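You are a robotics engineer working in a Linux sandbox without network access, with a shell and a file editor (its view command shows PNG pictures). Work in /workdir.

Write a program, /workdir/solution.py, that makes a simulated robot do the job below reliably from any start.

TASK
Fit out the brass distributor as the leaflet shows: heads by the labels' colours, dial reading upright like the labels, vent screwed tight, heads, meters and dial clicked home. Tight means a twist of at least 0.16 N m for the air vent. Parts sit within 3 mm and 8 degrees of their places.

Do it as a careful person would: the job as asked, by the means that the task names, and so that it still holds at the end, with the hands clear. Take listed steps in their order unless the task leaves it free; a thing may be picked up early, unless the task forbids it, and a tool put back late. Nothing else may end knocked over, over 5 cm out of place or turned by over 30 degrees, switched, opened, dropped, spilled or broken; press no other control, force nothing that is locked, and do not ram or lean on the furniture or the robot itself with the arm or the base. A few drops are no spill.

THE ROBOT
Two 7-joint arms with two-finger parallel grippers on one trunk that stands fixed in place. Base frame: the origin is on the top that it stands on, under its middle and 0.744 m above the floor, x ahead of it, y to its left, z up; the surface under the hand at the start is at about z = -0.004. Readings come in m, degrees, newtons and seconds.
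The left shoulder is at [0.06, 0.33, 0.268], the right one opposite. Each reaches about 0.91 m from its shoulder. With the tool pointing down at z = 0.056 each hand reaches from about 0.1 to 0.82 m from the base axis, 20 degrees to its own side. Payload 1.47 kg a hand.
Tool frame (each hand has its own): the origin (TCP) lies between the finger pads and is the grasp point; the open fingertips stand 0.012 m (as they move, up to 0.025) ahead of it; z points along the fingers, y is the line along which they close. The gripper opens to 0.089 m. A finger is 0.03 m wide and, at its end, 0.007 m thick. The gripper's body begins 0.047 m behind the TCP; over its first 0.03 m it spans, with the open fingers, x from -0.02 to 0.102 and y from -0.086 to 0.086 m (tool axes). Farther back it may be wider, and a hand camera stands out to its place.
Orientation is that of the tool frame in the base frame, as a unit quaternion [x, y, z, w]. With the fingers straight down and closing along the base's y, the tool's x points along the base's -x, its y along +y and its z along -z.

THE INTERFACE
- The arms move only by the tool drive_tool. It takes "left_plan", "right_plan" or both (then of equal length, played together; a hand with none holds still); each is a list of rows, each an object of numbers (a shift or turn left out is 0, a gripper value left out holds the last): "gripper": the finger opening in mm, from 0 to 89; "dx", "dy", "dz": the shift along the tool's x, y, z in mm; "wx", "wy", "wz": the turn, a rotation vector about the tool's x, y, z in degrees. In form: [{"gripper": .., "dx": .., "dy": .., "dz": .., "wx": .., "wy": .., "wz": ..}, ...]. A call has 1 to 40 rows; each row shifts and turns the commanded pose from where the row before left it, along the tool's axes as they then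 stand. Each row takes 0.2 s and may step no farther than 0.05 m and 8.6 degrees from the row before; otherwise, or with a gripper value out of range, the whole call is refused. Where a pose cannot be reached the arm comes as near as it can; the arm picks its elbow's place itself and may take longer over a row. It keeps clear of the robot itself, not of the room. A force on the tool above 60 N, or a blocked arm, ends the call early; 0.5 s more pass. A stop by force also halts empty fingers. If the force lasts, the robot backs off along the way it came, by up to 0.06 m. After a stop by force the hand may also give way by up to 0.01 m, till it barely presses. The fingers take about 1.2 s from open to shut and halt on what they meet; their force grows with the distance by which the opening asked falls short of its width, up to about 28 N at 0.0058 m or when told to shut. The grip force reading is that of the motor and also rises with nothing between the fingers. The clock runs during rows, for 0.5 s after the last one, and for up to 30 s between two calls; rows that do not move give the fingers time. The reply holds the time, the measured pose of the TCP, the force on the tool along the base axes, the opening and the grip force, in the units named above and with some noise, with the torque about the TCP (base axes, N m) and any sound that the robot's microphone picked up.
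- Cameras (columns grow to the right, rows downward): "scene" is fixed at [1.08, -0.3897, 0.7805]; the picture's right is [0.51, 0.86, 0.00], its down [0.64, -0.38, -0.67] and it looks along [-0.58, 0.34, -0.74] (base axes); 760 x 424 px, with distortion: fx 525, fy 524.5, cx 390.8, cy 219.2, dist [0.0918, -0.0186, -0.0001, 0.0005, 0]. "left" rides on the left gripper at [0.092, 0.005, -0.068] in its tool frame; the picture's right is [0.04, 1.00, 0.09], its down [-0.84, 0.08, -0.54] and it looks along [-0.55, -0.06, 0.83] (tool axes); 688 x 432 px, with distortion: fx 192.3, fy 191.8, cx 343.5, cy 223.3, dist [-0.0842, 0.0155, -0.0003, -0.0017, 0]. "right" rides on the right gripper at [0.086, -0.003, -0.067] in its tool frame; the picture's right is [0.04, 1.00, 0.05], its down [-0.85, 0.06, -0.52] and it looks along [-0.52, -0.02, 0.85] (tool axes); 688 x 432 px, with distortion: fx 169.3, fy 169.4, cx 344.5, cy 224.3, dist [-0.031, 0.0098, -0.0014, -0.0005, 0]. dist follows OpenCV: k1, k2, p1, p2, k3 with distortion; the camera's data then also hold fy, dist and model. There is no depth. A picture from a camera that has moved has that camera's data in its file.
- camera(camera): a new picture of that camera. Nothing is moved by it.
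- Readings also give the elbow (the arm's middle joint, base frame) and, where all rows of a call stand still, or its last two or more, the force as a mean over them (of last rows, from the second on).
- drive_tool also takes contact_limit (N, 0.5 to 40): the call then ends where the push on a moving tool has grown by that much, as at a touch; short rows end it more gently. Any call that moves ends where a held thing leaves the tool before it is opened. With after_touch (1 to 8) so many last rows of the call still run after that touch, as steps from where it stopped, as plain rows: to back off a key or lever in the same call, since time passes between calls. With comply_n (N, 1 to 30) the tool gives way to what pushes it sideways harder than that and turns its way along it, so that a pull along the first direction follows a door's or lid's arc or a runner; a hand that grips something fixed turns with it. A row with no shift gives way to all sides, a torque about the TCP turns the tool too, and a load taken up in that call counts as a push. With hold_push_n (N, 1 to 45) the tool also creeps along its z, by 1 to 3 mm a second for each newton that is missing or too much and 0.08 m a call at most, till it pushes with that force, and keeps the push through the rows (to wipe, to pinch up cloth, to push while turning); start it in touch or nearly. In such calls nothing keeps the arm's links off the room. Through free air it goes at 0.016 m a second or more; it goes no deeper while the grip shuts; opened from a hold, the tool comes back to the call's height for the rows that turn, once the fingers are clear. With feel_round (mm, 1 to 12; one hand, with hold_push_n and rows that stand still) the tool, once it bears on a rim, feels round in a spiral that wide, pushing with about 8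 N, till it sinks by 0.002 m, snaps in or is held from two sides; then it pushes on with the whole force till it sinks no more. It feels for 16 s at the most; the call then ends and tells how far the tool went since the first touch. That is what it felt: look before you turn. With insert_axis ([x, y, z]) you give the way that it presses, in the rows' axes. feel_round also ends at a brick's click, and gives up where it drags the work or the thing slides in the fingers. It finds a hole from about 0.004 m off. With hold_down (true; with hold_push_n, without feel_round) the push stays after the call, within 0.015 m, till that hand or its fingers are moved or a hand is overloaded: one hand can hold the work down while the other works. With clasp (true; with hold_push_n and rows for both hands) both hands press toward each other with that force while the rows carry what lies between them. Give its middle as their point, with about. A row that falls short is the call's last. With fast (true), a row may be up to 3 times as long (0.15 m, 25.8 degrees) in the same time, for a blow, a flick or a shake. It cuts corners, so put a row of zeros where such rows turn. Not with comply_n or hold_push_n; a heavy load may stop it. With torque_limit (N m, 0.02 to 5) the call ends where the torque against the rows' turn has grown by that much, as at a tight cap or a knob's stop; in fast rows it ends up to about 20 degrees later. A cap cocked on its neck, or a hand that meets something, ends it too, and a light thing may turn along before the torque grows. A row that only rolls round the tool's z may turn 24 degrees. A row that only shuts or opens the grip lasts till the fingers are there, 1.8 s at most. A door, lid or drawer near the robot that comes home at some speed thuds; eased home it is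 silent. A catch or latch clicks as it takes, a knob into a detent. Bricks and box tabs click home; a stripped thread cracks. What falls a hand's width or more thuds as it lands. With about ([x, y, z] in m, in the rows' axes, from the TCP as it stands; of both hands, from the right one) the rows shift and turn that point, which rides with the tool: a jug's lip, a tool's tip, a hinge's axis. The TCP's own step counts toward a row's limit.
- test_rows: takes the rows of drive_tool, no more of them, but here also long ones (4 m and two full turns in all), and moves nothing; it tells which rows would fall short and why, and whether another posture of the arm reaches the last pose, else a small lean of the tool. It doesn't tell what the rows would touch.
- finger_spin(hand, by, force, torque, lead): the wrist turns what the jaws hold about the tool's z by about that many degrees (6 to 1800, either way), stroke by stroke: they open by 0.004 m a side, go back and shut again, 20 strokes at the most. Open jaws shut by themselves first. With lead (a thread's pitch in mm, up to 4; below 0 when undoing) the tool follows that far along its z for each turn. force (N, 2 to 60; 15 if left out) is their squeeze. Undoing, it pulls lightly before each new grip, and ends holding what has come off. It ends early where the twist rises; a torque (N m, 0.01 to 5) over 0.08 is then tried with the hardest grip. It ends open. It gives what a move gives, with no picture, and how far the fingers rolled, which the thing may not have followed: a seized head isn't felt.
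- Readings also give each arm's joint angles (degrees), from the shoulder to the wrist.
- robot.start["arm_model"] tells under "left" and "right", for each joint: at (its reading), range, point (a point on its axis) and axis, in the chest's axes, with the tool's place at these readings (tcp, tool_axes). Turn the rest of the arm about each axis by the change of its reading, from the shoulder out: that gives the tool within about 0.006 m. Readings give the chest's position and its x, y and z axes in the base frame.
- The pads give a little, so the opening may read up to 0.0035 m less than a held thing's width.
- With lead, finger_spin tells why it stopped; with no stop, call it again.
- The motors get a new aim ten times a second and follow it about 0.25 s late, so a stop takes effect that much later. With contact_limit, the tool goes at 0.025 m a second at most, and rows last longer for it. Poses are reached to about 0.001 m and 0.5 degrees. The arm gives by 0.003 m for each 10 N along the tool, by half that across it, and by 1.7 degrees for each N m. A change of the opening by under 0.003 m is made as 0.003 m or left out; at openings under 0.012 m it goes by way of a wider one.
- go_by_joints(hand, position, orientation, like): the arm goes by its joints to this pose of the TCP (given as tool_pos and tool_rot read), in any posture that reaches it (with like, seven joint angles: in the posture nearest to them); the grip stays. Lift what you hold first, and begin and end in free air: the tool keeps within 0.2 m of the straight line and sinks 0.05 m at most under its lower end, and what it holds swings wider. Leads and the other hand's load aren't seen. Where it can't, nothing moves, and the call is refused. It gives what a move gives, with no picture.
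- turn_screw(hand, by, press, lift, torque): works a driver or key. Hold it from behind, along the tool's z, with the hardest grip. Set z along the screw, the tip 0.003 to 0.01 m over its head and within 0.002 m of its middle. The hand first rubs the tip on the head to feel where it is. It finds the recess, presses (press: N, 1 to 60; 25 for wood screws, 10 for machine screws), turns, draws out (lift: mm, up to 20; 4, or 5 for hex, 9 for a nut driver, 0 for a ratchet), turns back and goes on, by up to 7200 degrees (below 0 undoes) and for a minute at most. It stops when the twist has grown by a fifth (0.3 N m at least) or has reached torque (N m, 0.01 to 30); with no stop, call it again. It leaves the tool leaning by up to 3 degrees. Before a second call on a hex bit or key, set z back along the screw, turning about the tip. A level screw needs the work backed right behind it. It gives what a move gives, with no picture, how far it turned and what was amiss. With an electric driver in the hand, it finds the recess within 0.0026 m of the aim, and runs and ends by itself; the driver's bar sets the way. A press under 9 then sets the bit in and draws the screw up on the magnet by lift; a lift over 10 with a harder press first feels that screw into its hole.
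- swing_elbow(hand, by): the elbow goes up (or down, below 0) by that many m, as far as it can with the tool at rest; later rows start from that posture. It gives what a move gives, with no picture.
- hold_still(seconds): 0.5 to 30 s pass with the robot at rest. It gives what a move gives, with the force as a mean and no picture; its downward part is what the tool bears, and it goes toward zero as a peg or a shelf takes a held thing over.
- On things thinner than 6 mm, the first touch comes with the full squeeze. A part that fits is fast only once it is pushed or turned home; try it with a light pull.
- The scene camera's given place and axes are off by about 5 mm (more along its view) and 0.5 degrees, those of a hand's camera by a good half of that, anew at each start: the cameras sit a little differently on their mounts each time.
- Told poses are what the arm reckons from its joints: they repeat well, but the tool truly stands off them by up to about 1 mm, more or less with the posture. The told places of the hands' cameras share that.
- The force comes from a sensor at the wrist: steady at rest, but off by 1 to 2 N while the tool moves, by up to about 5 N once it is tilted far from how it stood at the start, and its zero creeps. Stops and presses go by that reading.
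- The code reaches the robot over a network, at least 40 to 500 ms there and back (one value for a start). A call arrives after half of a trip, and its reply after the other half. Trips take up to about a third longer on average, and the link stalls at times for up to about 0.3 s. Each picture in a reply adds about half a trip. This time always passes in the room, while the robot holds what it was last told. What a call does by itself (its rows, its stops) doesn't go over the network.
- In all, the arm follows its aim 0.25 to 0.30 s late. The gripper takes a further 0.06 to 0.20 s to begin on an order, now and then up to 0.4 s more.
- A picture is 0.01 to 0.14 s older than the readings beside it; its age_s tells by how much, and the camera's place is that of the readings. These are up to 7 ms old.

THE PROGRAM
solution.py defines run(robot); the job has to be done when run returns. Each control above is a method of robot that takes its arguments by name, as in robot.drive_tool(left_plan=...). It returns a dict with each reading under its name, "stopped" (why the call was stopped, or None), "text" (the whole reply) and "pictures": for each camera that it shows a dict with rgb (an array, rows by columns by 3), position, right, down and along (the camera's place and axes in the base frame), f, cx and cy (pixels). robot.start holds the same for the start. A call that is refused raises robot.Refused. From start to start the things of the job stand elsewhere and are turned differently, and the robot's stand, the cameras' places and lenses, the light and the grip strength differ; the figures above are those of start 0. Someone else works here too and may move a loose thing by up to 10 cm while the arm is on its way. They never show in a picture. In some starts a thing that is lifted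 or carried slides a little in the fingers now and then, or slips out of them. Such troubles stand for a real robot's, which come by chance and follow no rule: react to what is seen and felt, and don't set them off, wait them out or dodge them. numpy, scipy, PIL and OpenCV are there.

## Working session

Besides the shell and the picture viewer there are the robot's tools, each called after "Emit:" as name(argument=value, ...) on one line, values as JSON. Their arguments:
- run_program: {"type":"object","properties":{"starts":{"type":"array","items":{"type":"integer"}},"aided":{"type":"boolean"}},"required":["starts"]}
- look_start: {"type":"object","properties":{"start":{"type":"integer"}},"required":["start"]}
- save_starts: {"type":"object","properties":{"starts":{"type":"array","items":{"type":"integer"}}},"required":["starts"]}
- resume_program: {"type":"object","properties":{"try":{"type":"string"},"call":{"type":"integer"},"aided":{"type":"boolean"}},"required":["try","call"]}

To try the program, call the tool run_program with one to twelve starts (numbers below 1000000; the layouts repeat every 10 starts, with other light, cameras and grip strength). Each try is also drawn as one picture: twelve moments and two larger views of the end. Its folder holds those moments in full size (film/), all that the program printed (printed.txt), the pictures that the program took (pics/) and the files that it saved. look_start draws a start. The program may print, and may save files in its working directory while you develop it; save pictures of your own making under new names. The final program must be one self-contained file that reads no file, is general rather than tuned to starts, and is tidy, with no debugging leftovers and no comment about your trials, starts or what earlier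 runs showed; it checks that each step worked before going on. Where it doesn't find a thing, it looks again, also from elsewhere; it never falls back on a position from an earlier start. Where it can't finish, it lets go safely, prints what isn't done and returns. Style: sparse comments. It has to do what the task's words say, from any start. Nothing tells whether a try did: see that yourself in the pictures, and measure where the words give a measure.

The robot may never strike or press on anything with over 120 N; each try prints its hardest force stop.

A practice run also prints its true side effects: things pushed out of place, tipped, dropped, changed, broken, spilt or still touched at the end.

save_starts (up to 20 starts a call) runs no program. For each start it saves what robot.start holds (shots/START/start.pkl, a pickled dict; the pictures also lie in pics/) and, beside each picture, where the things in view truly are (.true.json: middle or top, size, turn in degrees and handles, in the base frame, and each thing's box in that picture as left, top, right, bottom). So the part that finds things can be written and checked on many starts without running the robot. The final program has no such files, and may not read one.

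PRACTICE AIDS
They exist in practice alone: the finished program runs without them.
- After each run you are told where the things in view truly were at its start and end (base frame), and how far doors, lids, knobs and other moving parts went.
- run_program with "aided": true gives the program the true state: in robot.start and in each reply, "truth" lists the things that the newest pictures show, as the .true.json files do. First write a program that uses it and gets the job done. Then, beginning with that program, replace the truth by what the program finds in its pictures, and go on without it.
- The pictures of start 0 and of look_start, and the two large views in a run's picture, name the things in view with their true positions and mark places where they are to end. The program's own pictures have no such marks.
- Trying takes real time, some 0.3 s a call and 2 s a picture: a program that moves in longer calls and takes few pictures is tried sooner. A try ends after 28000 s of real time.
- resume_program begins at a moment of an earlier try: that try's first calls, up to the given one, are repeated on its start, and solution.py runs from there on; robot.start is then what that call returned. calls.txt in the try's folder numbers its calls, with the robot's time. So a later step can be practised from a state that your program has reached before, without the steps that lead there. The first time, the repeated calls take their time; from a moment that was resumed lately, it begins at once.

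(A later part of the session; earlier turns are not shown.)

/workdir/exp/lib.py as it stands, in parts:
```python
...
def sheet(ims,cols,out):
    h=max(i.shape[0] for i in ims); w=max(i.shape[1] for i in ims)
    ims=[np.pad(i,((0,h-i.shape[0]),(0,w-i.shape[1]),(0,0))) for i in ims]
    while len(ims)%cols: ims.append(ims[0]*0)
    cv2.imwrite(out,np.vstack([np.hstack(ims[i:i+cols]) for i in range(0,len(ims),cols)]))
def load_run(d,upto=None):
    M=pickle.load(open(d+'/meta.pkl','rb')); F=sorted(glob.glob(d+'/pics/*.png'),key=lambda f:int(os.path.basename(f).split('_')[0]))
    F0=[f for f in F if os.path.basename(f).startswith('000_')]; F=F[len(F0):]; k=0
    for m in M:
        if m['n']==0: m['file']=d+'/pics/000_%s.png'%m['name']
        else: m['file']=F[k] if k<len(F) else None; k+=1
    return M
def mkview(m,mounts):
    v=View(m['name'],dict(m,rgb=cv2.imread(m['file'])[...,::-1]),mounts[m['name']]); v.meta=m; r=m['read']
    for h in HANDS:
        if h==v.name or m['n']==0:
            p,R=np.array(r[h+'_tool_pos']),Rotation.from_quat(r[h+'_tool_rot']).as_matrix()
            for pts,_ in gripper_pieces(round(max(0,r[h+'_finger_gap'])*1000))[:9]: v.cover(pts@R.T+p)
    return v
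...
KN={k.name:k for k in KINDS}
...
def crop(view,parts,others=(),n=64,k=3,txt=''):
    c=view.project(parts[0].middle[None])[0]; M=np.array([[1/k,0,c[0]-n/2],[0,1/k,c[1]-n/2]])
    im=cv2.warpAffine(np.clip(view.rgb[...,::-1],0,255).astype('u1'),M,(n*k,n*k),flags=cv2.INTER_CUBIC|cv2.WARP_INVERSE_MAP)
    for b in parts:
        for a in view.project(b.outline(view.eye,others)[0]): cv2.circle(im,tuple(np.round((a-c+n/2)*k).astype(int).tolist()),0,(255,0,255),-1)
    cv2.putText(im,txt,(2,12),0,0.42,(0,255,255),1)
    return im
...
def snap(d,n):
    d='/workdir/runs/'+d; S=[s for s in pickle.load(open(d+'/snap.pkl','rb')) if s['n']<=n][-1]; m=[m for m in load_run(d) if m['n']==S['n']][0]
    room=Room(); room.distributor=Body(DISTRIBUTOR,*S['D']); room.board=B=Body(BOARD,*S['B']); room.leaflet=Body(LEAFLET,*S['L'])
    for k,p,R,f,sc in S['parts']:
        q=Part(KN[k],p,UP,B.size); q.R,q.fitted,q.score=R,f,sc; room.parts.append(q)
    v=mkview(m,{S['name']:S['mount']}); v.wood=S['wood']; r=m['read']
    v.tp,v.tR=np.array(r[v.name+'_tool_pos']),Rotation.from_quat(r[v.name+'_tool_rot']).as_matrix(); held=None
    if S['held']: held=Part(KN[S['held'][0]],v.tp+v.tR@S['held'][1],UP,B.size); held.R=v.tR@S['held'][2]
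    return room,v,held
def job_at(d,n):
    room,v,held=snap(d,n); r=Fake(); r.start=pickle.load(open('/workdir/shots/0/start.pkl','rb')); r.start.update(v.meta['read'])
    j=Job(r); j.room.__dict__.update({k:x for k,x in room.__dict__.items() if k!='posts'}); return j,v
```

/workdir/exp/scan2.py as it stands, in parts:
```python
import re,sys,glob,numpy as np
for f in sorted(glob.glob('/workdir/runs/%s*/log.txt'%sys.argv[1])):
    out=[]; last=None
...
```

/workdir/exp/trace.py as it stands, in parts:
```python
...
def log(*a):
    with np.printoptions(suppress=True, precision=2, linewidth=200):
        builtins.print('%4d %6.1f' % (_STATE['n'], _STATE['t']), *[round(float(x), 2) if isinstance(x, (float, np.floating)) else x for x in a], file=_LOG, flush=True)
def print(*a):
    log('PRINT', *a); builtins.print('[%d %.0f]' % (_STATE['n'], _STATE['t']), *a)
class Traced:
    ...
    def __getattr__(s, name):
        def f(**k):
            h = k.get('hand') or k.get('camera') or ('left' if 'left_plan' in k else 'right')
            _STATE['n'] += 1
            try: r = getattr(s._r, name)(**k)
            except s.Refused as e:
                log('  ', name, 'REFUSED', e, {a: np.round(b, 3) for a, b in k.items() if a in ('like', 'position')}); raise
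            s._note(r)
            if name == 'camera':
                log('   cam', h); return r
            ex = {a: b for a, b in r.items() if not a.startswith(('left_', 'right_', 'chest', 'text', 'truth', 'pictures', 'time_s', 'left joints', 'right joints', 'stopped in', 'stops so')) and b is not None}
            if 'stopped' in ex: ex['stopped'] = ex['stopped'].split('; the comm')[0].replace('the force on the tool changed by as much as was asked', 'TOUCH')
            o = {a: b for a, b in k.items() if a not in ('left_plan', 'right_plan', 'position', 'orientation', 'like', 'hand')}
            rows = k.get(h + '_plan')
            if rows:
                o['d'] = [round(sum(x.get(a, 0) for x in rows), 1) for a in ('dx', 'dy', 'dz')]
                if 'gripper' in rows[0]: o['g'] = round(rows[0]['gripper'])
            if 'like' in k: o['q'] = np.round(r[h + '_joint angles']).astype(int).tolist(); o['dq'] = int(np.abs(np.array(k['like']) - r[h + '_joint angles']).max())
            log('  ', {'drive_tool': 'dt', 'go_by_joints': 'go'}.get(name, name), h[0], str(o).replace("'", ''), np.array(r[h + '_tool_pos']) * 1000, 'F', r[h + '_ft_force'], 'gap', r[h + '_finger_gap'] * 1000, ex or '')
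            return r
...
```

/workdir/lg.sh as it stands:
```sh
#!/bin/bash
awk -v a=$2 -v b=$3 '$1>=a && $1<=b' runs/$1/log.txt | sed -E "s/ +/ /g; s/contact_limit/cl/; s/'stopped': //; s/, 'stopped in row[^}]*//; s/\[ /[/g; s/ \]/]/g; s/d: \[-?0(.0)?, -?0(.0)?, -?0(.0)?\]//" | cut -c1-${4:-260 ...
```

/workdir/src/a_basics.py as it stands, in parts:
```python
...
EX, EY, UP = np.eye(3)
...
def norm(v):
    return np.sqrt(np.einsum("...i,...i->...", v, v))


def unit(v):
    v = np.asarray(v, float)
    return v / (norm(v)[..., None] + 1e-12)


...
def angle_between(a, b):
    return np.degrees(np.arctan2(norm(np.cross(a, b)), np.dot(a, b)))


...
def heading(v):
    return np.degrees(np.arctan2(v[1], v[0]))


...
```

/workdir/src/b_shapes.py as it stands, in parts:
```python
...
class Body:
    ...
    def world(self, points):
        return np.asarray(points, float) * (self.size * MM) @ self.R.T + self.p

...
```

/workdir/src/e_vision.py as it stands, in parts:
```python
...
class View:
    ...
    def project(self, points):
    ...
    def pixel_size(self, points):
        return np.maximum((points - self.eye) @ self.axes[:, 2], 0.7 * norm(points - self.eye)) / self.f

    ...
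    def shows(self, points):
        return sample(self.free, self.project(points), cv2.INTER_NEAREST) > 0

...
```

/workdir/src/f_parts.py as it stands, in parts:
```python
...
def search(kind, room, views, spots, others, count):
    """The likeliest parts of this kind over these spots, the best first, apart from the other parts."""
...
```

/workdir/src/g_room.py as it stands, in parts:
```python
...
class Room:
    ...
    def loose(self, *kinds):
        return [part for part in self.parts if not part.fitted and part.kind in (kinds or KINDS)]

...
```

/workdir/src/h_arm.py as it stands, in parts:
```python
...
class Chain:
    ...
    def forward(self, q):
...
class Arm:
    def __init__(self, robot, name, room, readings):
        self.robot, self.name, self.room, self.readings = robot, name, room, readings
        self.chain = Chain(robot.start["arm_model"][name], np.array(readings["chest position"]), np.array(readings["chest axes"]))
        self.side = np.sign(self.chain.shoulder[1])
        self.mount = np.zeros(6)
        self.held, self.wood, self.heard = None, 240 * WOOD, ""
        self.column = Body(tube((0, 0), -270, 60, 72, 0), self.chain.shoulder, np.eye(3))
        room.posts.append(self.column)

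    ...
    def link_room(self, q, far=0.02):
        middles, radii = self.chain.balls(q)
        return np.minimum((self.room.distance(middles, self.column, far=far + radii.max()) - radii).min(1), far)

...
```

View /workdir/runs/010_start23/film.png

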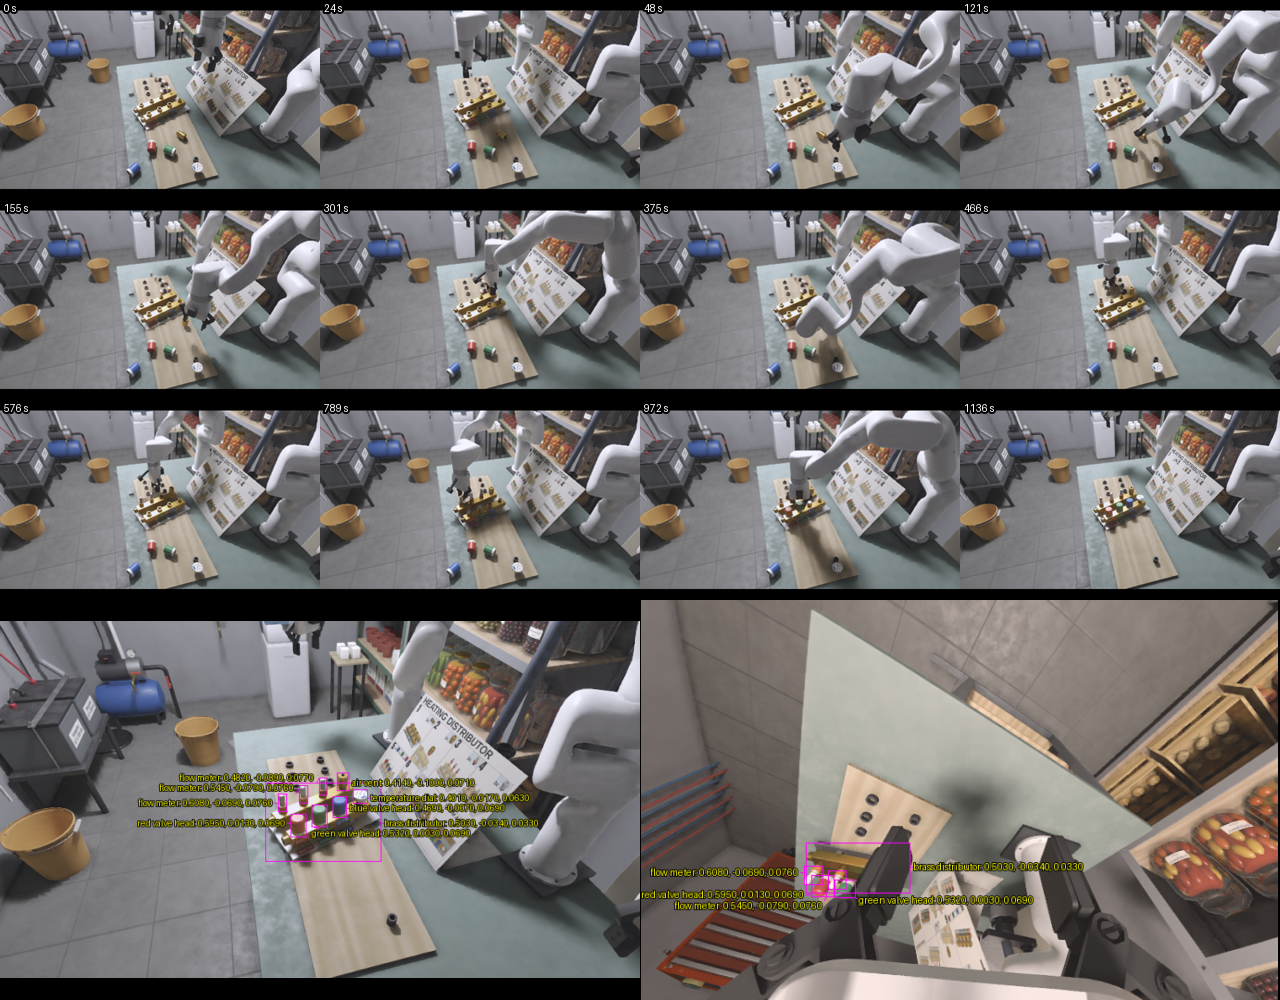

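```bash
cd /workdir && grep "leant" runs/*/log.txt | sed -E "s/ +/ /g; s/F \[[^]]*\]//; s/gap [0-9.]*//; s/, 'hardest[^}]*//; s/runs.//; s/.log.txt//; s/leant on something, up to//" | cut -c1-190 | grep -v start23 | head -50; python3 - <<'E'
import pickle,numpy as np
s=pickle.load(open('/workdir/shots/0/start.pkl','rb')); m=s['arm_model']['left']
for k in ('at','range','point','axis'): print(k,np.round(m[k],3).tolist())
E
```

```text
007_start28: 10 17.2 go l {q: [-26, -15, -2, 141, -1, 54, -88], dq: 2} [388.8 506.6 178.7]   {'the left upper arm  4 N': ''}
007_start28: 13 20.0 go l {q: [7, -12, 0, 138, 0, 54, -143], dq: 0} [446.6 277.3 178.1]   {'the left upper arm  5 N': ''}
008_start9: 31 58.4 go r {} [ 179. -437. 100.1]   {'the right upper arm  6 N': ''}
010_start22: 73 128.7 dt l {contact_limit: 3.0, d: [-12.5, -0.9, 7.8]} [518.6 234.1 39.4]   {'stopped': 'stopped in row 7 (left hand): TOUCH', 'the left upper arm  6 N': ''}
010_start22: 74 129.9 dt l {d: [0.0, 0, 0], g: 39} [518.6 234.1 39.4]   {'the left upper arm  5 N': ''}
010_start22: 75 131.7 dt l {d: [52.0, -0.2, -30.0]} [518.2 233.9 98.7]   {'the left upper arm  5 N': ''}
010_start22: 450 734.5 dt l {contact_limit: 3.0, d: [-30.6, -0.3, 17.4]} [590.7 227.7 42.4]   {'the left upper arm  20 N': ''}
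010_start22: 451 736.6 dt l {contact_limit: 3.0, d: [-13.5, 0.5, 8.5]} [591.8 227.6 38.5]   {'stopped': 'stopped in row 8 (left hand): TOUCH', 'the left upper arm  24 N': ''}
010_start22: 452 737.8 dt l {d: [0.0, 0, 0], g: 45} [590.5 227.6 37.8]   {'the left upper arm  24 N': ''}
010_start22: 453 739.6 dt l {d: [51.9, -0.1, -30.2]} [589.8 228.1 96.8]   {'the left upper arm  23 N': ''}
010_start7: 318 611.1 dt r {contact_limit: 3.0, d: [-32.1, -0.6, 14.1]} [ 567.4 -298.1 32.7]   {'the right upper arm  5 N': ''}
010_start8: 222 450.9 go l {q: [28, 59, 8, 63, 23, 106, -148], dq: 3} [409.8 -33.5 70.1]   {'the left upper arm  8 N': ''}
010_start8: 226 456.0 dt l {contact_limit: 3.0, d: [-29.3, -0.5, 19.0]} [411.8 -34.5 36.1]   {'the left upper arm  37 N': ''}
010_start8: 227 457.8 dt l {contact_limit: 3.0, d: [-4.1, 0.6, 4.4]} [410.8 -34.5 31.4]   {'the left upper arm  38 N': ''}
010_start8: 228 459.4 dt l {d: [0.0, 0, 0], g: 0} [410.5 -34.3 31.2]   {'the left upper arm  42 N': ''}
010_start8: 230 461.1 dt l {d: [41.6, -0.0, -27.8]} [409.3 -33.7 79. ]   {'the left upper arm  42 N': ''}
010_start8: 303 562.5 go l {q: [28, 63, 7, 56, 24, 109, -147], dq: 2} [421.3 -40.4 70.8]   {'the left upper arm  30 N': ''}
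010_start8: 304 563.3 dt l {d: [0.0, 0, 0]} [421.6 -40.3 71.2]   {'the left upper arm  27 N': ''}
010_start8: 306 564.5 dt l {d: [0.0, 0, 0], g: 28} [421.7 -40.3 71.3]   {'the left upper arm  27 N': ''}
010_start8: 307 568.3 dt l {contact_limit: 3.0, d: [-30.2, 0.2, 20.0]} [425.6 -36.7 53.5]   {'stopped': 'stopped in row 10 (left hand): the arm was blocked (upper arm on something outside)',
010_start8: 308 569.8 dt l {d: [32.8, -0.3, -22.8]} [425. -37.1 93.5]   {'the left upper arm  32 N': ''}
010_start8: 317 586.5 go l {q: [28, 62, 8, 56, 23, 108, -147], dq: 3} [422.4 -40.4 71.5]   {'the left upper arm  17 N': ''}
010_start8: 318 587.3 dt l {d: [0.0, 0, 0]} [422.4 -40.4 71.4]   {'the left upper arm  16 N': ''}
010_start8: 320 588.4 dt l {d: [0.0, 0, 0], g: 28} [422.4 -40.4 71.4]   {'the left upper arm  15 N': ''}
010_start8: 321 591.0 dt l {contact_limit: 3.0, d: [-29.5, 0.1, 20.7]} [422.8 -40.1 36.1]   {'the left upper arm  40 N': ''}
010_start8: 322 592.6 dt l {contact_limit: 3.0, d: [-4.3, -0.3, 3.9]} [421.7 -40.7 30.1]   {'the left upper arm  44 N': ''}
010_start8: 323 594.2 dt l {d: [0.0, 0, 0], g: 0} [421.7 -40.7 30.3]   {'the left upper arm  47 N': ''}
010_start8: 325 595.9 dt l {d: [41.2, -0.1, -28.4]} [420.8 -40.5 77.1]   {'the left upper arm  43 N': ''}
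010_start9: 591 954.5 dt l {d: [52.0, -0.3, -30.0]} [589.9 260.6 102.6]   {'the left upper arm  4 N': ''}
at [27.85, 5.49, 10.22, 94.38, -0.96, 80.31, -141.82]
range [[-175.0, 175.0], [-116.0, 118.0], [-175.0, 175.0], [-3.0, 181.0], [-175.0, 175.0], [-95.0, 178.0], [-175.0, 175.0]]
point [[0.06, 0.33, 0.0], [0.06, 0.33, 0.0], [0.085, 0.317, 0.292], [0.126, 0.285, 0.287], [0.402, 0.069, 0.305], [0.402, 0.069, 0.305], [0.462, 0.022, 0.208]]
axis [[0.0, 0.0, -1.0], [0.467, 0.884, 0.0], [-0.085, 0.045, -0.995], [0.616, 0.788, -0.017], [-0.774, 0.609, 0.17], [0.618, 0.786, -0.0], [0.002, -0.001, 1.0]]
```

```bash
cd /workdir && export OMP_NUM_THREADS=1 OPENBLAS_NUM_THREADS=1 && cat > exp/t12.py <<'E'
exec(open('/workdir/exp/lib.py').read())
import re
rows=[]
for d in sorted(glob.glob('runs/010*')+glob.glob('runs/009*')):
    d=d[5:]
    try: j,v=job_at(d,60)
    except Exception as e: continue
    T=[t for m in load_run('runs/'+d) for t in m['truth'] or [] if 'leaflet' in t['name']]
    L=j.room.leaflet
    print(d,'leaflet',T[0]['centre'],T[0].get('size'),T[0]['yaw'],'->',T[-1]['centre'],T[-1]['yaw'],'mine top',L.world((0,297,0)),round(heading(L.R[:,0])))
    for l in open('runs/'+d+'/log.txt'):
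        m=re.search(r'go (.) \{q: \[(.*?)\]',l)
        if m:
            q=np.array(m[2].split(','),float); h=j.hands[m[1]=='r']
            _,_,J,A=h.chain.forward(np.radians(q)[None]); J,A=J[0],A[0]
            c=L.world((210*h.side,297,0))-J[0]; u=unit(J[2]-J[0]); f=np.cross(A[1],u)
            n=re.search(r'up to (\d+)',l)
            rows.append((d[4:],m[1],q[:4],np.round(np.array([c@u,c@A[1],c@f])*1000),int(n[1]) if n else 0))
rows.sort(key=lambda r:-r[2][1])
for r in rows[:22]: print(*r)
print()
rows=[r for r in rows if r[3][0]>40]; rows.sort(key=lambda r:np.hypot(*r[3][1:]))
for r in rows[:22]: print(*r)
E
python3 -W ignore exp/t12.py
```

```text
009_start0 leaflet [0.214, -0.027, 0.129] [0.42, 0.193, 0.265] 106.0 -> [0.214, -0.027, 0.129] 106.0 mine top [ 0.162 -0.044  0.264] 106
009_start5 leaflet [0.222, -0.162, 0.123] [0.42, 0.193, 0.265] 103.0 -> [0.222, -0.162, 0.123] 103.0 mine top [ 0.172 -0.171  0.254] 102
010_start0 leaflet [0.214, -0.027, 0.129] [0.42, 0.193, 0.265] 106.0 -> [0.214, -0.027, 0.129] 106.0 mine top [ 0.162 -0.044  0.264] 106
010_start1 leaflet [0.196, 0.017, 0.13] [0.42, 0.193, 0.265] 89.0 -> [0.199, 0.018, 0.13] 88.0 mine top [0.139 0.007 0.262] 88
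010_start22 leaflet [0.194, 0.049, 0.13] [0.42, 0.193, 0.265] 84.0 -> [0.205, 0.047, 0.13] 81.0 mine top [0.145 0.052 0.267] 85
010_start23 leaflet [0.195, 0.045, 0.123] [0.42, 0.193, 0.265] 84.0 -> [0.197, 0.037, 0.123] 84.0 mine top [0.147 0.046 0.262] 84
010_start4 leaflet [0.254, 0.255, 0.131] [0.42, 0.193, 0.265] 57.0 -> [0.254, 0.255, 0.131] 57.0 mine top [0.207 0.287 0.265] 57
010_start5 leaflet [0.222, -0.162, 0.123] [0.42, 0.193, 0.265] 103.0 -> [0.222, -0.162, 0.123] 103.0 mine top [ 0.172 -0.171  0.254] 102
010_start6 leaflet [0.184, -0.015, 0.125] [0.42, 0.193, 0.265] 91.0 -> [0.194, -0.019, 0.125] 94.0 mine top [ 0.134 -0.016  0.264] 91
010_start7 leaflet [0.17, -0.027, 0.125] [0.42, 0.193, 0.265] 105.0 -> [0.171, -0.026, 0.125] 105.0 mine top [ 0.122 -0.047  0.259] 104
010_start8 leaflet [0.196, 0.013, 0.126] [0.42, 0.193, 0.265] 103.0 -> [0.215, -0.002, 0.126] 100.0 mine top [0.144 0.003 0.262] 102
010_start9 leaflet [0.17, 0.001, 0.13] [0.42, 0.193, 0.265] 91.0 -> [0.18, 0.001, 0.13] 90.0 mine top [ 0.113 -0.007  0.265] 91
start4 r [15. 75. 10. 39.] [140. 417.  40.] 0
start4 r [15. 75. 14. 40.] [140. 417.  40.] 0
start23 r [-3. 69.  8. 48.] [ 49. 170.  25.] 0
start23 l [-13.  69.   8.  44.] [ 82. -98.  38.] 66
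start4 r [15. 68. 10. 41.] [134. 417.  57.] 0
start4 r [15. 68. 13. 44.] [134. 417.  57.] 0
start4 r [43. 67. -4. 47.] [297. 300. 129.] 0
start23 l [-13.  65.   8.  45.] [ 79. -98.  43.] 24
start4 r [28. 65.  7. 44.] [212. 374. 102.] 0
start7 r [-19.  65.  10.  57.] [ 70. 112.  41.] 0
start0 r [-30.  64.   8.  53.] [ 86. 153.  45.] 0
start7 l [-31.  63.   4.  56.] [ -74. -154.  -28.] 0
start8 l [28. 63.  7. 56.] [ 80. -88.  47.] 30
start0 r [-31.  62.   8.  56.] [ 82. 155.  46.] 0
start4 r [34. 62.  4. 44.] [240. 347. 131.] 0
start8 l [28. 62.  8. 56.] [ 79. -88.  49.] 17
start0 l [33. 61. -7. 60.] [ 112. -120.   67.] 0
start4 r [43. 61. -3. 46.] [282. 300. 160.] 0
start6 l [-13.  61.   6.  62.] [  29. -148.   22.] 0
start0 l [ 7. 60.  6. 55.] [  54. -166.   36.] 0
start7 l [-32.  60.   6.  56.] [ -75. -153.  -33.] 0
start8 l [28. 59.  8. 63.] [ 76. -88.  53.] 8

start9 r [59. 51. -1. 66.] [96. 11. 80.] 0
start7 r [17. 53.  6. 72.] [100.  43.  85.] 0
start9 l [42. 52.  1. 54.] [ 94. -61.  78.] 0
start9 r [52. 40.  4. 80.] [78. 26. 96.] 0
start8 l [28. 63.  7. 56.] [ 80. -88.  47.] 30
start7 r [18. 50.  5. 72.] [96. 41. 91.] 0
start22 l [ 9. 41. -6. 89.] [ 76. -52.  86.] 0
start7 r [16. 50.  8. 71.] [95. 45. 90.] 0
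start8 l [28. 62.  8. 56.] [ 79. -88.  49.] 17
start9 r [58. 38.  1. 82.] [ 76.  13. 100.] 0
start22 l [-8. 50.  5. 78.] [ 73. -83.  60.] 0
start8 l [51. 43.  1. 73.] [ 77. -45.  92.] 0
start9 r [47. 38.  3. 90.] [73. 36. 96.] 0
start22 l [50. 37.  2. 82.] [73. 36. 96.] 0
start8 l [28. 59.  8. 63.] [ 76. -88.  53.] 8
start22 l [-12.  54.   6.  74.] [ 72. -89.  52.] 0
start23 l [20. 43. -2. 81.] [ 83. -33.  98.] 0
start22 l [ 2. 41. -3. 76.] [ 71. -65.  81.] 0
start8 l [27. 59. 10. 57.] [ 75. -90.  52.] 0
start22 l [-8. 48.  5. 78.] [ 71. -83.  63.] 0
start9 r [68. 35. -4. 96.] [ 71.  -9. 104.] 0
start9 r [24. 48. 11. 87.] [71. 81. 66.] 0
```

```bash
cd /workdir && export OMP_NUM_THREADS=1 OPENBLAS_NUM_THREADS=1 && cat > exp/t13.py <<'E'
exec(open('/workdir/exp/lib.py').read())
import re
for d in sorted(glob.glob('runs/%s*'%sys.argv[1])):
    d=d[5:]
    try: j,v=job_at(d,60)
    except Exception as e: continue
    T=[(m['n'],t) for m in load_run('runs/'+d) for t in m['truth'] or [] if 'leaflet' in t['name']]
    L=j.room.leaflet; G=[]
    for l in open('runs/'+d+'/log.txt'):
        m=re.search(r'(\d+) .*go (.) \{q: \[(.*?)\]',l)
        if m: G.append((int(m[1]),m[2],np.array(m[3].split(','),float)))
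    for (n0,a),(n1,b) in zip(T,T[1:]):
        if norm(np.subtract(a['centre'],b['centre']))>0.0015:
            print(d,n0,n1,np.subtract(b['centre'],a['centre'])*1000,b['yaw']-a['yaw'])
            for n,s,q in G:
                if n0<n<=n1:
                    h=j.hands[s=='r']; _,_,J,A=h.chain.forward(np.radians(q)[None]); J,A=J[0],A[0]
                    c=L.world((210*h.side,297,0))-J[0]; u=unit(J[2]-J[0]); f=np.cross(A[1],u)
                    print('    ',n,s,q,np.round(np.array([c@u,c@A[1],c@f])*1000),'room %.0f'%(h.link_room(np.radians(q)[None],0.08)[0]*1000))
E
python3 -W ignore exp/t13.py 010
```

```text
010_start1 0 8 [3. 1. 0.] -1.0
     1 l [-41. -22.  -1. 128.   0.  73.  28.] [  -1. -141.  -11.] room 80
     3 r [-42. -22.  -1. 128.   0.  73.  28.] [  4. 143. -32.] room 80
     6 r [-11.   2.   5. 121.  17.  70.  46.] [ -6. 139.  47.] room 80
010_start22 0 8 [2. 1. 0.] -1.0
     1 l [-42. -21.  -1. 128.   0.  73.  28.] [ -11. -122.   30.] room 80
     3 r [-40. -21.  -2. 128.  -1.  73.  28.] [ 21. 174. -58.] room 80
     6 r [ -6.  -2.   2. 126.  18.  68.  49.] [ -3. 179.  47.] room 80
010_start22 449 464 [2. 0. 0.] 0.0
     455 l [  -2.   43.    4.   81.   19.   77. -124.] [ 71. -73.  75.] room 47
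     456 l [  10.   34.    0.   88.    0.   58. -110.] [ 65. -50.  96.] room 53
     459 l [   2.   19.    1.  112.    0.   48. -146.] [ 36. -65. 102.] room 80
     462 l [  11.   23.    1.  112.   -2.   45. -136.] [ 46. -48. 107.] room 73
010_start22 553 597 [ 7. -3.  0.] -2.0
     554 l [   2.   28.   -4.  102.  -23.   42. -106.] [ 51. -65.  95.] room 68
     557 l [  2.  41.  -3.  76. -16.  74. -54.] [ 71. -65.  81.] room 46
     560 l [  9.  41.  -6.  89. -32.  59. -64.] [ 76. -52.  86.] room 41
     569 l [ 10.  34.  -6.  86. -30.  67. -65.] [ 65. -50.  96.] room 53
     570 l [ -13.   42.    2.   79.    4.   84. -101.] [ 59. -91.  64.] room 60
     571 l [ -34.   50.    8.   70.   39.  101. -138.] [  38. -116.   31.] room 80
     572 l [ -34.   56.    7.   70.   38.   97. -138.] [  41. -116.   27.] room 78
     580 l [ -13.   25.    1.  101.    0.   54. -132.] [ 37. -91.  79.] room 80
     583 l [  0.  32.  -4.  92. -22.  56. -81.] [ 56. -69.  89.] room 62
     586 l [ -10.   24.    1.  111.   -2.   45. -113.] [ 38. -86.  84.] room 80
     595 l [ 27.   2.   4. 131.  -1.  47. -91.] [  5. -14. 125.] room 80
010_start23 0 14 [2. 0. 0.] 0.0
     1 r [-40. -21.  -2. 128.  -1.  73.  28.] [ 16. 169. -57.] room 80
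     3 l [-41. -22.  -1. 128.   0.  73.  28.] [ -18. -129.   29.] room 80
     6 r [-20.  -2.   2. 126.  14.  72.  36.] [ -5. 179.   3.] room 80
     9 r [  3.   7.   2. 116. -18.  70. -47.] [  4. 164.  73.] room 80
     12 r [  13.    7.    6.  116.   -1.   58. -131.] [  7. 149. 100.] room 80
010_start23 592 617 [ 0. -9.  0.] 1.0
     593 l [  12.   42.   -3.   82.  -16.   42. -129.] [ 78. -51.  95.] room 46
     596 l [  2.  45.   2.  76.  20.  50. 112.] [ 75. -71.  83.] room 49
     599 l [  16.   38.   -7.   96.  -32.   24. -116.] [ 73. -42. 103.] room 52
     600 l [  17.   42.  -10.   95.  -31.   21. -117.] [ 80. -40.  98.] room 43
     609 l [  15.   34.   -6.   95.  -28.   29. -118.] [ 65. -44. 107.] room 60
     610 l [   1.   49.    1.   70.    5.   69. -124.] [ 80. -73.  77.] room 44
     611 l [ -13.   65.    8.   45.   39.  109. -132.] [ 79. -98.  43.] room 45
     612 l [ -13.   69.    8.   44.   38.  107. -131.] [ 82. -98.  38.] room 42
     615 l [  -3.   47.    7.   88.   46.   84. -139.] [ 73. -81.  76.] room 51
010_start6 0 8 [10. -4.  0.] 3.0
     1 l [-41. -21.  -1. 128.   0.  73.  28.] [   8. -148.  -37.] room 80
     3 r [-41. -22.  -1. 128.  -1.  73.  28.] [  1. 130.  -9.] room 80
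     6 r [ -3.   6.   0. 118.  18.  68.  49.] [  5. 108.  73.] room 80
010_start8 0 9 [10. -3.  0.] -2.0
     1 r [ 30. -31. -39. 114. -20.  81. -62.] [-94.  47. 147.] room 80
     2 r [-42. -21.  -1. 128.   0.  73.  28.] [ -8. 181.   7.] room 80
     4 l [-41. -22.  -2. 128.  -1.  73.  28.] [  13. -118.  -48.] room 80
     7 r [ -6.   6.   8. 118.  18.  66.  53.] [  7. 141. 114.] room 80
010_start8 224 229 [0. 2. 1.] 0.0
010_start8 229 233 [ 2. -4. -1.] 0.0
     231 l [33. 41.  3. 83. 20. 89. 30.] [ 61. -80.  79.] room 59
010_start8 305 312 [ 2. -5.  0.] -1.0
     310 l [49. 28.  0. 97. -4. 75. -9.] [ 50. -49. 107.] room 70
010_start8 324 329 [ 2. -6.  0.] 0.0
     326 l [  27.   59.   10.   57.   22.  111. -146.] [ 75. -90.  52.] room 45
     327 l [34. 43.  3. 80. 21. 90. 30.] [ 65. -78.  78.] room 56
010_start9 0 15 [10.  0.  0.] -1.0
     1 r [-41. -22.  -2. 128.   0.  73.  28.] [ 10. 122. -31.] room 80
     3 l [ -1. -14.   1. 118.   0.  76. -56.] [ -15. -128.   45.] room 80
     4 l [-40. -22.  -2. 128.   0.  73.  28.] [  13. -129.  -41.] room 80
     7 r [-15.  -9.   0. 133.   0.  56.  45.] [ -6. 124.  24.] room 80
     10 r [ -5.   0.   4. 122. -19.  70. -53.] [ -2. 117.  46.] room 80
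     13 r [  14.   -7.    2.  137.  -23.   38. -118.] [-12.  96.  80.] room 80
```

```bash
cd /workdir && export OMP_NUM_THREADS=1 OPENBLAS_NUM_THREADS=1 && cat > exp/t14.py <<'E'
exec(open('/workdir/exp/lib.py').read())
d='010_start22'; M=load_run('runs/'+d); ims=[]; C=[]
j,_=job_at(d,60); S={s['n']:s for s in pickle.load(open('runs/'+d+'/snap.pkl','rb'))}
for m in M:
    if m['n']<52: continue
    for h in j.hands:
        q=np.radians(m['read'][h.name+'_joint angles']); _,_,J,A=h.chain.forward(q[None]); J,A=J[0],A[0]
        r=J[0]-m['position']; c=np.array([r@m[k] for k in('right','down','along')])
        if c[2]>0 and abs(c[0]/c[2])<1.5 and abs(c[1]/c[2])<1: C.append((norm(r),m,h,J,A))
C.sort(key=lambda c:c[0]); print(len(C),[round(c[0],2) for c in C][:12])
m=[m for m in M if m['name']=='scene'][0]
for h in j.hands:
    q=np.radians(m['read'][h.name+'_joint angles']); _,_,J,A=h.chain.forward(q[None]); C.insert(0,(0,m,h,J[0],A[0]))
for _,m,h,J,A in C[:6]:
    v=mkview(m,{m['name']:S[m['n']]['mount'] if m['n'] else np.zeros(6)}); k=3; n=140 if m['n'] else 220; k=420/n
    c=v.project(J[:1])[0]; Mx=np.array([[1/k,0,c[0]-n/2],[0,1/k,c[1]-n/2]])
    im=cv2.warpAffine(np.clip(v.rgb[...,::-1],0,255).astype('u1'),Mx,(420,420),flags=cv2.INTER_CUBIC|cv2.WARP_INVERSE_MAP)
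    u=unit(J[2]-J[0])
    for P,col in (([J[0]+A[1]*t for t in np.arange(-0.15,0.151,0.05)],(0,0,255)),([J[0]+u*t for t in np.arange(0.05,0.31,0.05)],(255,0,0))):
        for a in v.project(np.array(P)): cv2.circle(im,tuple(np.round((a-c+n/2)*k).astype(int).tolist()),3,col,-1)
    cv2.putText(im,'%s %s'%(h.name,np.round(m['read'][h.name+'_joint angles'][:2])),(2,14),0,0.5,(0,255,255),1); ims.append(im)
sheet(ims,3,'v/a.png')
E
python3 -W ignore exp/t14.py
```

```text
1 [np.float64(0.52)]
```

View /workdir/v/a.png

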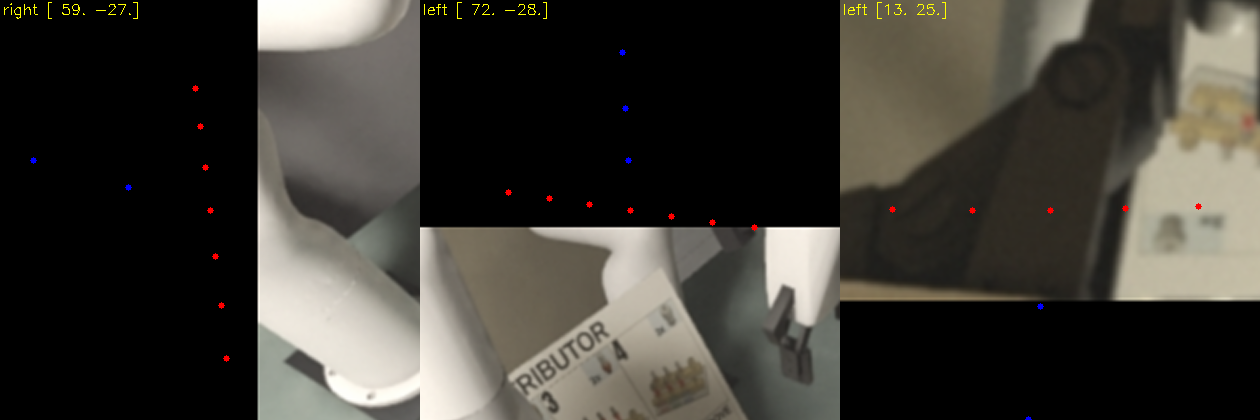

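```bash
cd /workdir && export OMP_NUM_THREADS=1 OPENBLAS_NUM_THREADS=1 && cat > exp/t15.py <<'E'
exec(open('/workdir/exp/lib.py').read())
ims=[]
for d,name,c in [('010_start1','valve insert',(0.635,-0.183,0.016)),('010_start22','valve insert',(0.481,-0.184,0.024)),('010_start22','temperature dial',(0.444,0.389,0.024)),('010_start4','valve insert',(0.337,-0.351,0.026)),('010_start7','temperature dial',(0.369,0.334,0.018)),('010_start0','blue valve head',(0.601,0.223,0.018))]:
    S=pickle.load(open('runs/'+d+'/snap.pkl','rb')); last=None; done=False
    for i,s in enumerate(S):
        P=[p for p in s['parts'] if p[0]==name]
        if not P: continue
        mid=lambda p:p[1]+p[2][:,2]*KN[name].shape.length/2000
        p=min(P,key=lambda p:norm(mid(p)-c)); e=np.round((mid(p)-c)*1000)
        if s['held'] and s['held'][0]==name and norm(e)>20: break
        if last is None or norm(e-last)>2:
            print(d,name,s['n'],e,'tilt',round(angle_between(p[2][:,2],UP)),round(p[4],2),len(P))
            if norm(e)>7 and not done:
                done=True; room=snap(d,s['n'])[0]; q=min(room.loose(KN[name]),key=lambda p:norm(p.middle-c))
                V=[snap(d,x['n'])[1] for x in (S[i-2:i] if last is not None else S[:12])]
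                V=sorted([v for v in V if v.shows(np.array([c]))[0]],key=lambda v:v.pixel_size(np.array(c)))[:2]
                for v in V: ims.append(crop(v,[q],n=70,k=3,txt='%s %d %.1f'%(d[-3:],v.meta['n'],v.pixel_size(np.array(c))*1000)))
        last=e
sheet(ims,6,'v/a.png')
E
python3 -W ignore exp/t15.py
```

```text
010_start1 valve insert 55 [ 0. -0.  0.] tilt 0 0.49 3
010_start1 valve insert 61 [  5. -11.  -8.] tilt 78 0.28 3
010_start22 valve insert 55 [1. 0. 1.] tilt 1 0.51 3
010_start22 valve insert 61 [39. -3. -2.] tilt 101 0.31 3
010_start22 valve insert 117 [1. 1. 1.] tilt 1 0.35 3
010_start22 temperature dial 55 [0. 0. 1.] tilt 3 0.64 1
010_start22 temperature dial 183 [-10.  -4.   7.] tilt 28 0.29 1
010_start22 temperature dial 464 [0. 2. 0.] tilt 2 0.68 1
010_start22 temperature dial 650 [ -70. -289.   40.] tilt 1 0.64 1
010_start4 valve insert 56 [ 1. -1.  0.] tilt 1 0.44 3
010_start4 valve insert 224 [36. 24.  0.] tilt 1 0.48 2
010_start7 temperature dial 55 [1. 0. 0.] tilt 1 0.59 1
010_start7 temperature dial 171 [  6. -17.  -2.] tilt 52 0.28 1
010_start7 temperature dial 485 [ 1. -0. -1.] tilt 1 0.56 1
010_start7 temperature dial 603 [-6. -3. -4.] tilt 49 0.34 1
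010_start7 temperature dial 631 [ 0. -0. -2.] tilt 2 0.6 1
010_start7 temperature dial 658 [   4. -254.   42.] tilt 1 0.56 1
010_start0 blue valve head 55 [ 3. -3. -0.] tilt 70 0.32 1
010_start0 blue valve head 111 [ 9. -0. -5.] tilt 94 0.36 1
010_start0 blue valve head 485 [ 5.  1. -2.] tilt 73 0.35 1
010_start0 blue valve head 588 [ 1.  1. -0.] tilt 98 0.58 1
010_start0 blue valve head 605 [-46.  -4.   6.] tilt 90 0.54 1
010_start0 blue valve head 611 [-47.  -6.   4.] tilt 91 0.72 1
010_start0 blue valve head 628 [-75.  -8.   9.] tilt 0 0.71 1
010_start0 blue valve head 663 [-132. -322.   52.] tilt 0 0.77 1
```

View /workdir/v/a.png

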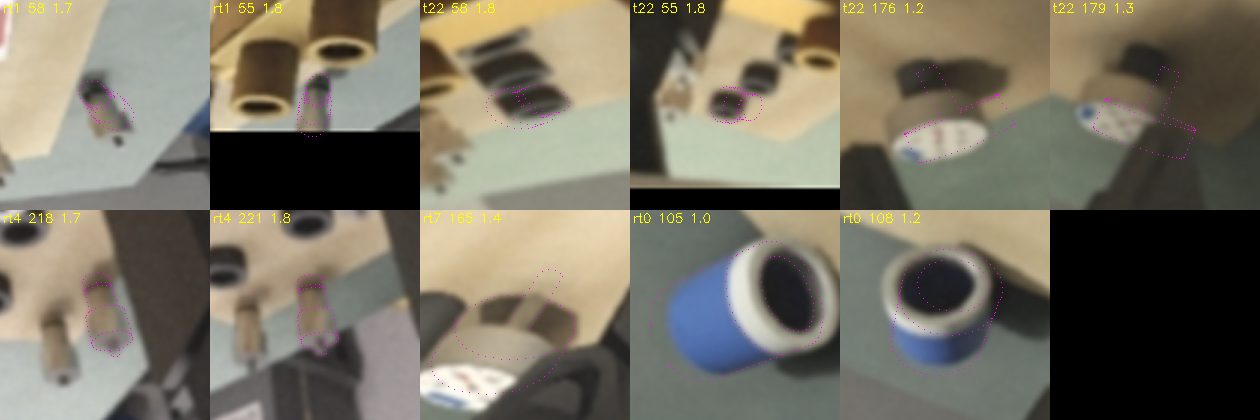

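```bash
cd /workdir && ./lg.sh 010_start8 672 716 175 | grep -v " cam \| go "; grep -h finger_spin runs/010_start{0,8}/log.txt | sed -E 's/ +/ /g' | cut -c1-520
```

```text
 672 1069.7 dt l {} [447.3 388.6 111.4] F [-0.3, -0.3, -0.2] gap 80.1 {'hardest press of base, trunk or arm so far': '60 N'}
 675 1073.5 dt l {} [463.1 362.9 108.] F [-0.6, -0.1, 0.0] gap 80.1 {'hardest press of base, trunk or arm so far': '60 N'}
 676 1073.5 INSPECT temperature dial 0.56 [411.97 408.55 17.28] ERR [-0. -1.4 -0.7] tilt 1/0 yaw 1
 678 1076.0 dt l {} [411. 408.3 77.3] F [-0.2, -0.3, 0.2] gap 80.1 {'hardest press of base, trunk or arm so far': '60 N'}
 679 1076.0 APPROACH cost 1.68 w 39.14 lean 0 moved [0.13 -0.05 -0.04] 0.57 ERR [0.1 -1.5 -0.8] tilt 1/0 yaw 1
 680 1077.8 dt l {, g: 53} [411.1 408.2 77.3] F [-0.2, -0.3, 0.2] gap 52.8 {'hardest press of base, trunk or arm so far': '60 N'}
 681 1080.2 dt l {cl: 3.0, d: [-0.4, 0.7, 35.0]} [412.5 408.1 42.3] F [-0.1, -0.3, -0.5] gap 52.8 {'hardest press of base, trunk or arm so far': '60 N'}
 682 1081.8 dt l {cl: 3.0, d: [-0.6, -0.5, 5.0]} [412.4 408.4 36.9] F [-0.2, -0.2, 0.0] gap 52.8 {'hardest press of base, trunk or arm so far': '60 N'}
 683 1083.3 dt l {, g: 0} [412.5 408.4 37.1] F [0.0, -0.2, 0.2] gap 39.3 {'hardest press of base, trunk or arm so far': '60 N'}
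 684 1083.3 HELD temperature dial ERR [-0.7 -0.7 -0.8] tilt 1/2 yaw 1
 685 1085.1 dt l {d: [1.2, -0.1, -50.0]} [411.5 408.1 86.9] F [-0.3, -0.6, -0.5] gap 39.3 {'hardest press of base, trunk or arm so far': '60 N'}
 688 1091.2 dt l {} [364.4 132.4 123.4] F [-0.2, -0.4, -0.4] gap 39.3 {'hardest press of base, trunk or arm so far': '60 N'}
 689 1091.2 HELD temperature dial ERR [-0.9 -0.5 -0.4] tilt 0/2 yaw 1
 689 1091.2 TRACK True [455.18 93.79 1.69] 175.12 DERR [-1.8 0.8 -0.4] 0.1
 690 1092.5 dt l {d: [0.9, 0.6, -0.0]} [362.6 132.6 123.2] F [-0.1, -0.4, -0.4] gap 39.3 {'hardest press of base, trunk or arm so far': '60 N'}
 691 1094.1 dt l {cl: 3.0, d: [-0.9, -0.1, 16.8]} [363.8 132.9 106.4] F [-0.3, -0.5, -0.2] gap 39.3 {'hardest press of base, trunk or arm so far': '60 N'}
 692 1096.5 dt l {cl: 3.0, d: [0.3, -0.2, 29.5]} [363.8 132.8 98.2] F [-0.3, -0.4, -0.7] gap 39.3 {'stopped in row 9 (left hand): TOUCH', 'hardest press of base, trunk or arm 
 692 1096.5 BRING temperature dial [-0.24 -0.14 -3.18] 
 693 1100.4 dt l {cl: 6.0, d: [-0.1, -0.1, 19.4]} [364.2 133. 83.7] F [0.1, -0.5, 0.5] gap 39.3 {'stopped in row 17 (left hand): TOUCH', 'hardest press of base, trunk or arm s
 693 1100.4 ENGAGE temperature dial [-0.62 -0.36 -17.63] 
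 694 1101.6 dt l {d: [-0.0, -0.0, 3.6]} [364.5 132.8 83.3] F [-1.6, 0.6, 6.3] gap 38.7 {'hardest press of base, trunk or arm so far': '60 N'}
 695 1102.8 dt l {d: [0.2, 0.2, 3.6]} [364.6 132.4 82.6] F [-4.8, 2.3, 15.4] gap 38.7 {'hardest press of base, trunk or arm so far': '60 N'}
 696 1104.0 dt l {d: [0.6, 0.5, 3.6]} [365. 132.5 81.] F [-4.3, 2.3, 17.9] gap 38.7 {'hardest press of base, trunk or arm so far': '60 N'}
 697 1105.1 dt l {d: [0.5, 0.5, 3.6]} [365.1 132.2 78.1] F [-2.8, 2.0, 18.5] gap 38.7 {'hardest press of base, trunk or arm so far': '60 N'}
 698 1106.3 dt l {d: [0.3, 0.4, -4.0]} [364.6 132.6 78.2] F [1.6, -0.3, 8.4] gap 38.5 {'hardest press of base, trunk or arm so far': '60 N'}
 699 1107.5 dt l {d: [-0.3, -0.0, -2.9]} [364.7 133. 78.] F [2.9, -2.3, 1.8] gap 38.5 {'hardest press of base, trunk or arm so far': '60 N'}
 699 1107.5 SECURE temperature dial [-1.38 -0.23 -23.31] 
 700 1108.9 dt l {, g: 48} [362.5 134.2 76.4] F [-0.1, -0.7, 0.2] gap 48.4 {'hardest press of base, trunk or arm so far': '60 N'}
 701 1110.7 dt l {d: [0.2, 0.4, -60.0]} [362.1 134.4 135.3] F [-0.2, -0.8, -0.6] gap 48.4 {'hardest press of base, trunk or arm so far': '60 N'}
 701 1110.7 LETGO temperature dial 
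 702 1112.5 dt l {, g: 0} [362.2 134.5 136.4] F [0.4, -0.3, -0.1] gap 0.0 {'hardest press of base, trunk or arm so far': '60 N'}
 704 1114.3 dt l {} [365.1 133.3 141.6] F [0.0, -0.6, -0.4] gap 0.0 {'hardest press of base, trunk or arm so far': '60 N'}
 705 1117.3 dt l {cl: 3.0, d: [-0.2, -0.2, 38.1]} [365.9 132.9 103.8] F [0.0, -0.4, 0.4] gap 0.0 {'stopped in row 10 (left hand): TOUCH', 'hardest press of base, trunk or arm 
 706 1118.5 dt l {d: [0.0, 0.0, 3.6]} [366.4 132.6 103.7] F [-1.6, 0.0, 7.6] gap 0.0 {'hardest press of base, trunk or arm so far': '60 N'}
 707 1119.7 dt l {d: [0.2, 0.1, 3.6]} [366.5 132.4 103.6] F [-5.0, 2.4, 15.0] gap 0.0 {'hardest press of base, trunk or arm so far': '60 N'}
 708 1120.9 dt l {d: [0.7, 0.4, 3.6]} [366.4 132.3 103.5] F [-5.9, 2.3, 22.5] gap 0.0 {'hardest press of base, trunk or arm so far': '60 N'}
 709 1122.1 dt l {d: [0.9, 0.4, 3.6]} [366.2 132.1 102.6] F [-8.2, 3.5, 27.3] gap 0.0 {'heard': 'snap', 'hardest press of base, trunk or arm so far': '60 N'}
 710 1123.3 dt l {d: [1.2, 0.6, -4.0]} [366.2 132.3 102.7] F [0.1, -1.7, 15.5] gap 0.0 {'hardest press of base, trunk or arm so far': '60 N'}
 711 1124.4 dt l {d: [-0.0, -0.2, -4.0]} [365.9 132.2 102.7] F [3.4, -1.7, 6.7] gap 0.0 {'hardest press of base, trunk or arm so far': '60 N'}
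 712 1125.6 dt l {d: [-0.5, -0.2, -2.2]} [365.1 133.2 102.7] F [2.1, -2.2, 4.0] gap 0.0 {'hardest press of base, trunk or arm so far': '60 N'}
 713 1126.8 dt l {d: [-0.3, -0.2, -1.2]} [364.5 133.3 102.6] F [1.9, -0.4, 2.8] gap 0.0 {'hardest press of base, trunk or arm so far': '60 N'}
 714 1128.2 dt l {d: [-0.2, 0.0, -40.0]} [362.8 134.1 140.8] F [-0.2, -0.5, -0.6] gap 0.0 {'hardest press of base, trunk or arm so far': '60 N'}
 715 1130.4 dt l {, g: 80} [363.1 133.9 140.9] F [-0.1, -0.3, -0.6] gap 80.1 {'hardest press of base, trunk or arm so far': '60 N'}
 716 1130.4 TRACK True [455.39 93.05 1.69] 175.15 DERR [-1.6 0. -0.4] 0.2
 716 1130.4 CONFIRM True temperature dial True 0.75 [-0.04 -0.23 -18.4] ERR [-0.7 -0.8 -0.] tilt 0/0 yaw -4
 127 270.2 finger_spin l {by: 1000, force: 20, torque: 0.24, lead: 1.5} [ 557.3 -152.7 88.1] F [-0.1, 0.0, 0.2] gap 44.8 {'fingers rolled': 950.0, 'strokes': 6}
 128 307.0 finger_spin l {by: 1000, force: 20, torque: 0.24, lead: 1.5} [ 556.8 -152.4 88. ] F [0.2, 0.0, 0.1] gap 44.8 {'stopped': 'the twist at the wrist rose to the torque asked for', 'fingers rolled': 275.0, 'strokes': 4}
 127 257.1 finger_spin r {by: 1000, force: 20, torque: 0.24, lead: 1.5} [357.8 53.3 85.1] F [0.4, 0.2, -0.2] gap 45.2 {'fingers rolled': 1000.0, 'strokes': 6}
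 128 316.7 finger_spin r {by: 1000, force: 20, torque: 0.24, lead: 1.5} [357.5 53.5 82. ] F [0.1, 0.3, -0.6] gap 44.7 {'stopped': 'the twist at the wrist rose to the torque asked for', 'fingers rolled': 609.0, 'strokes': 6}
```

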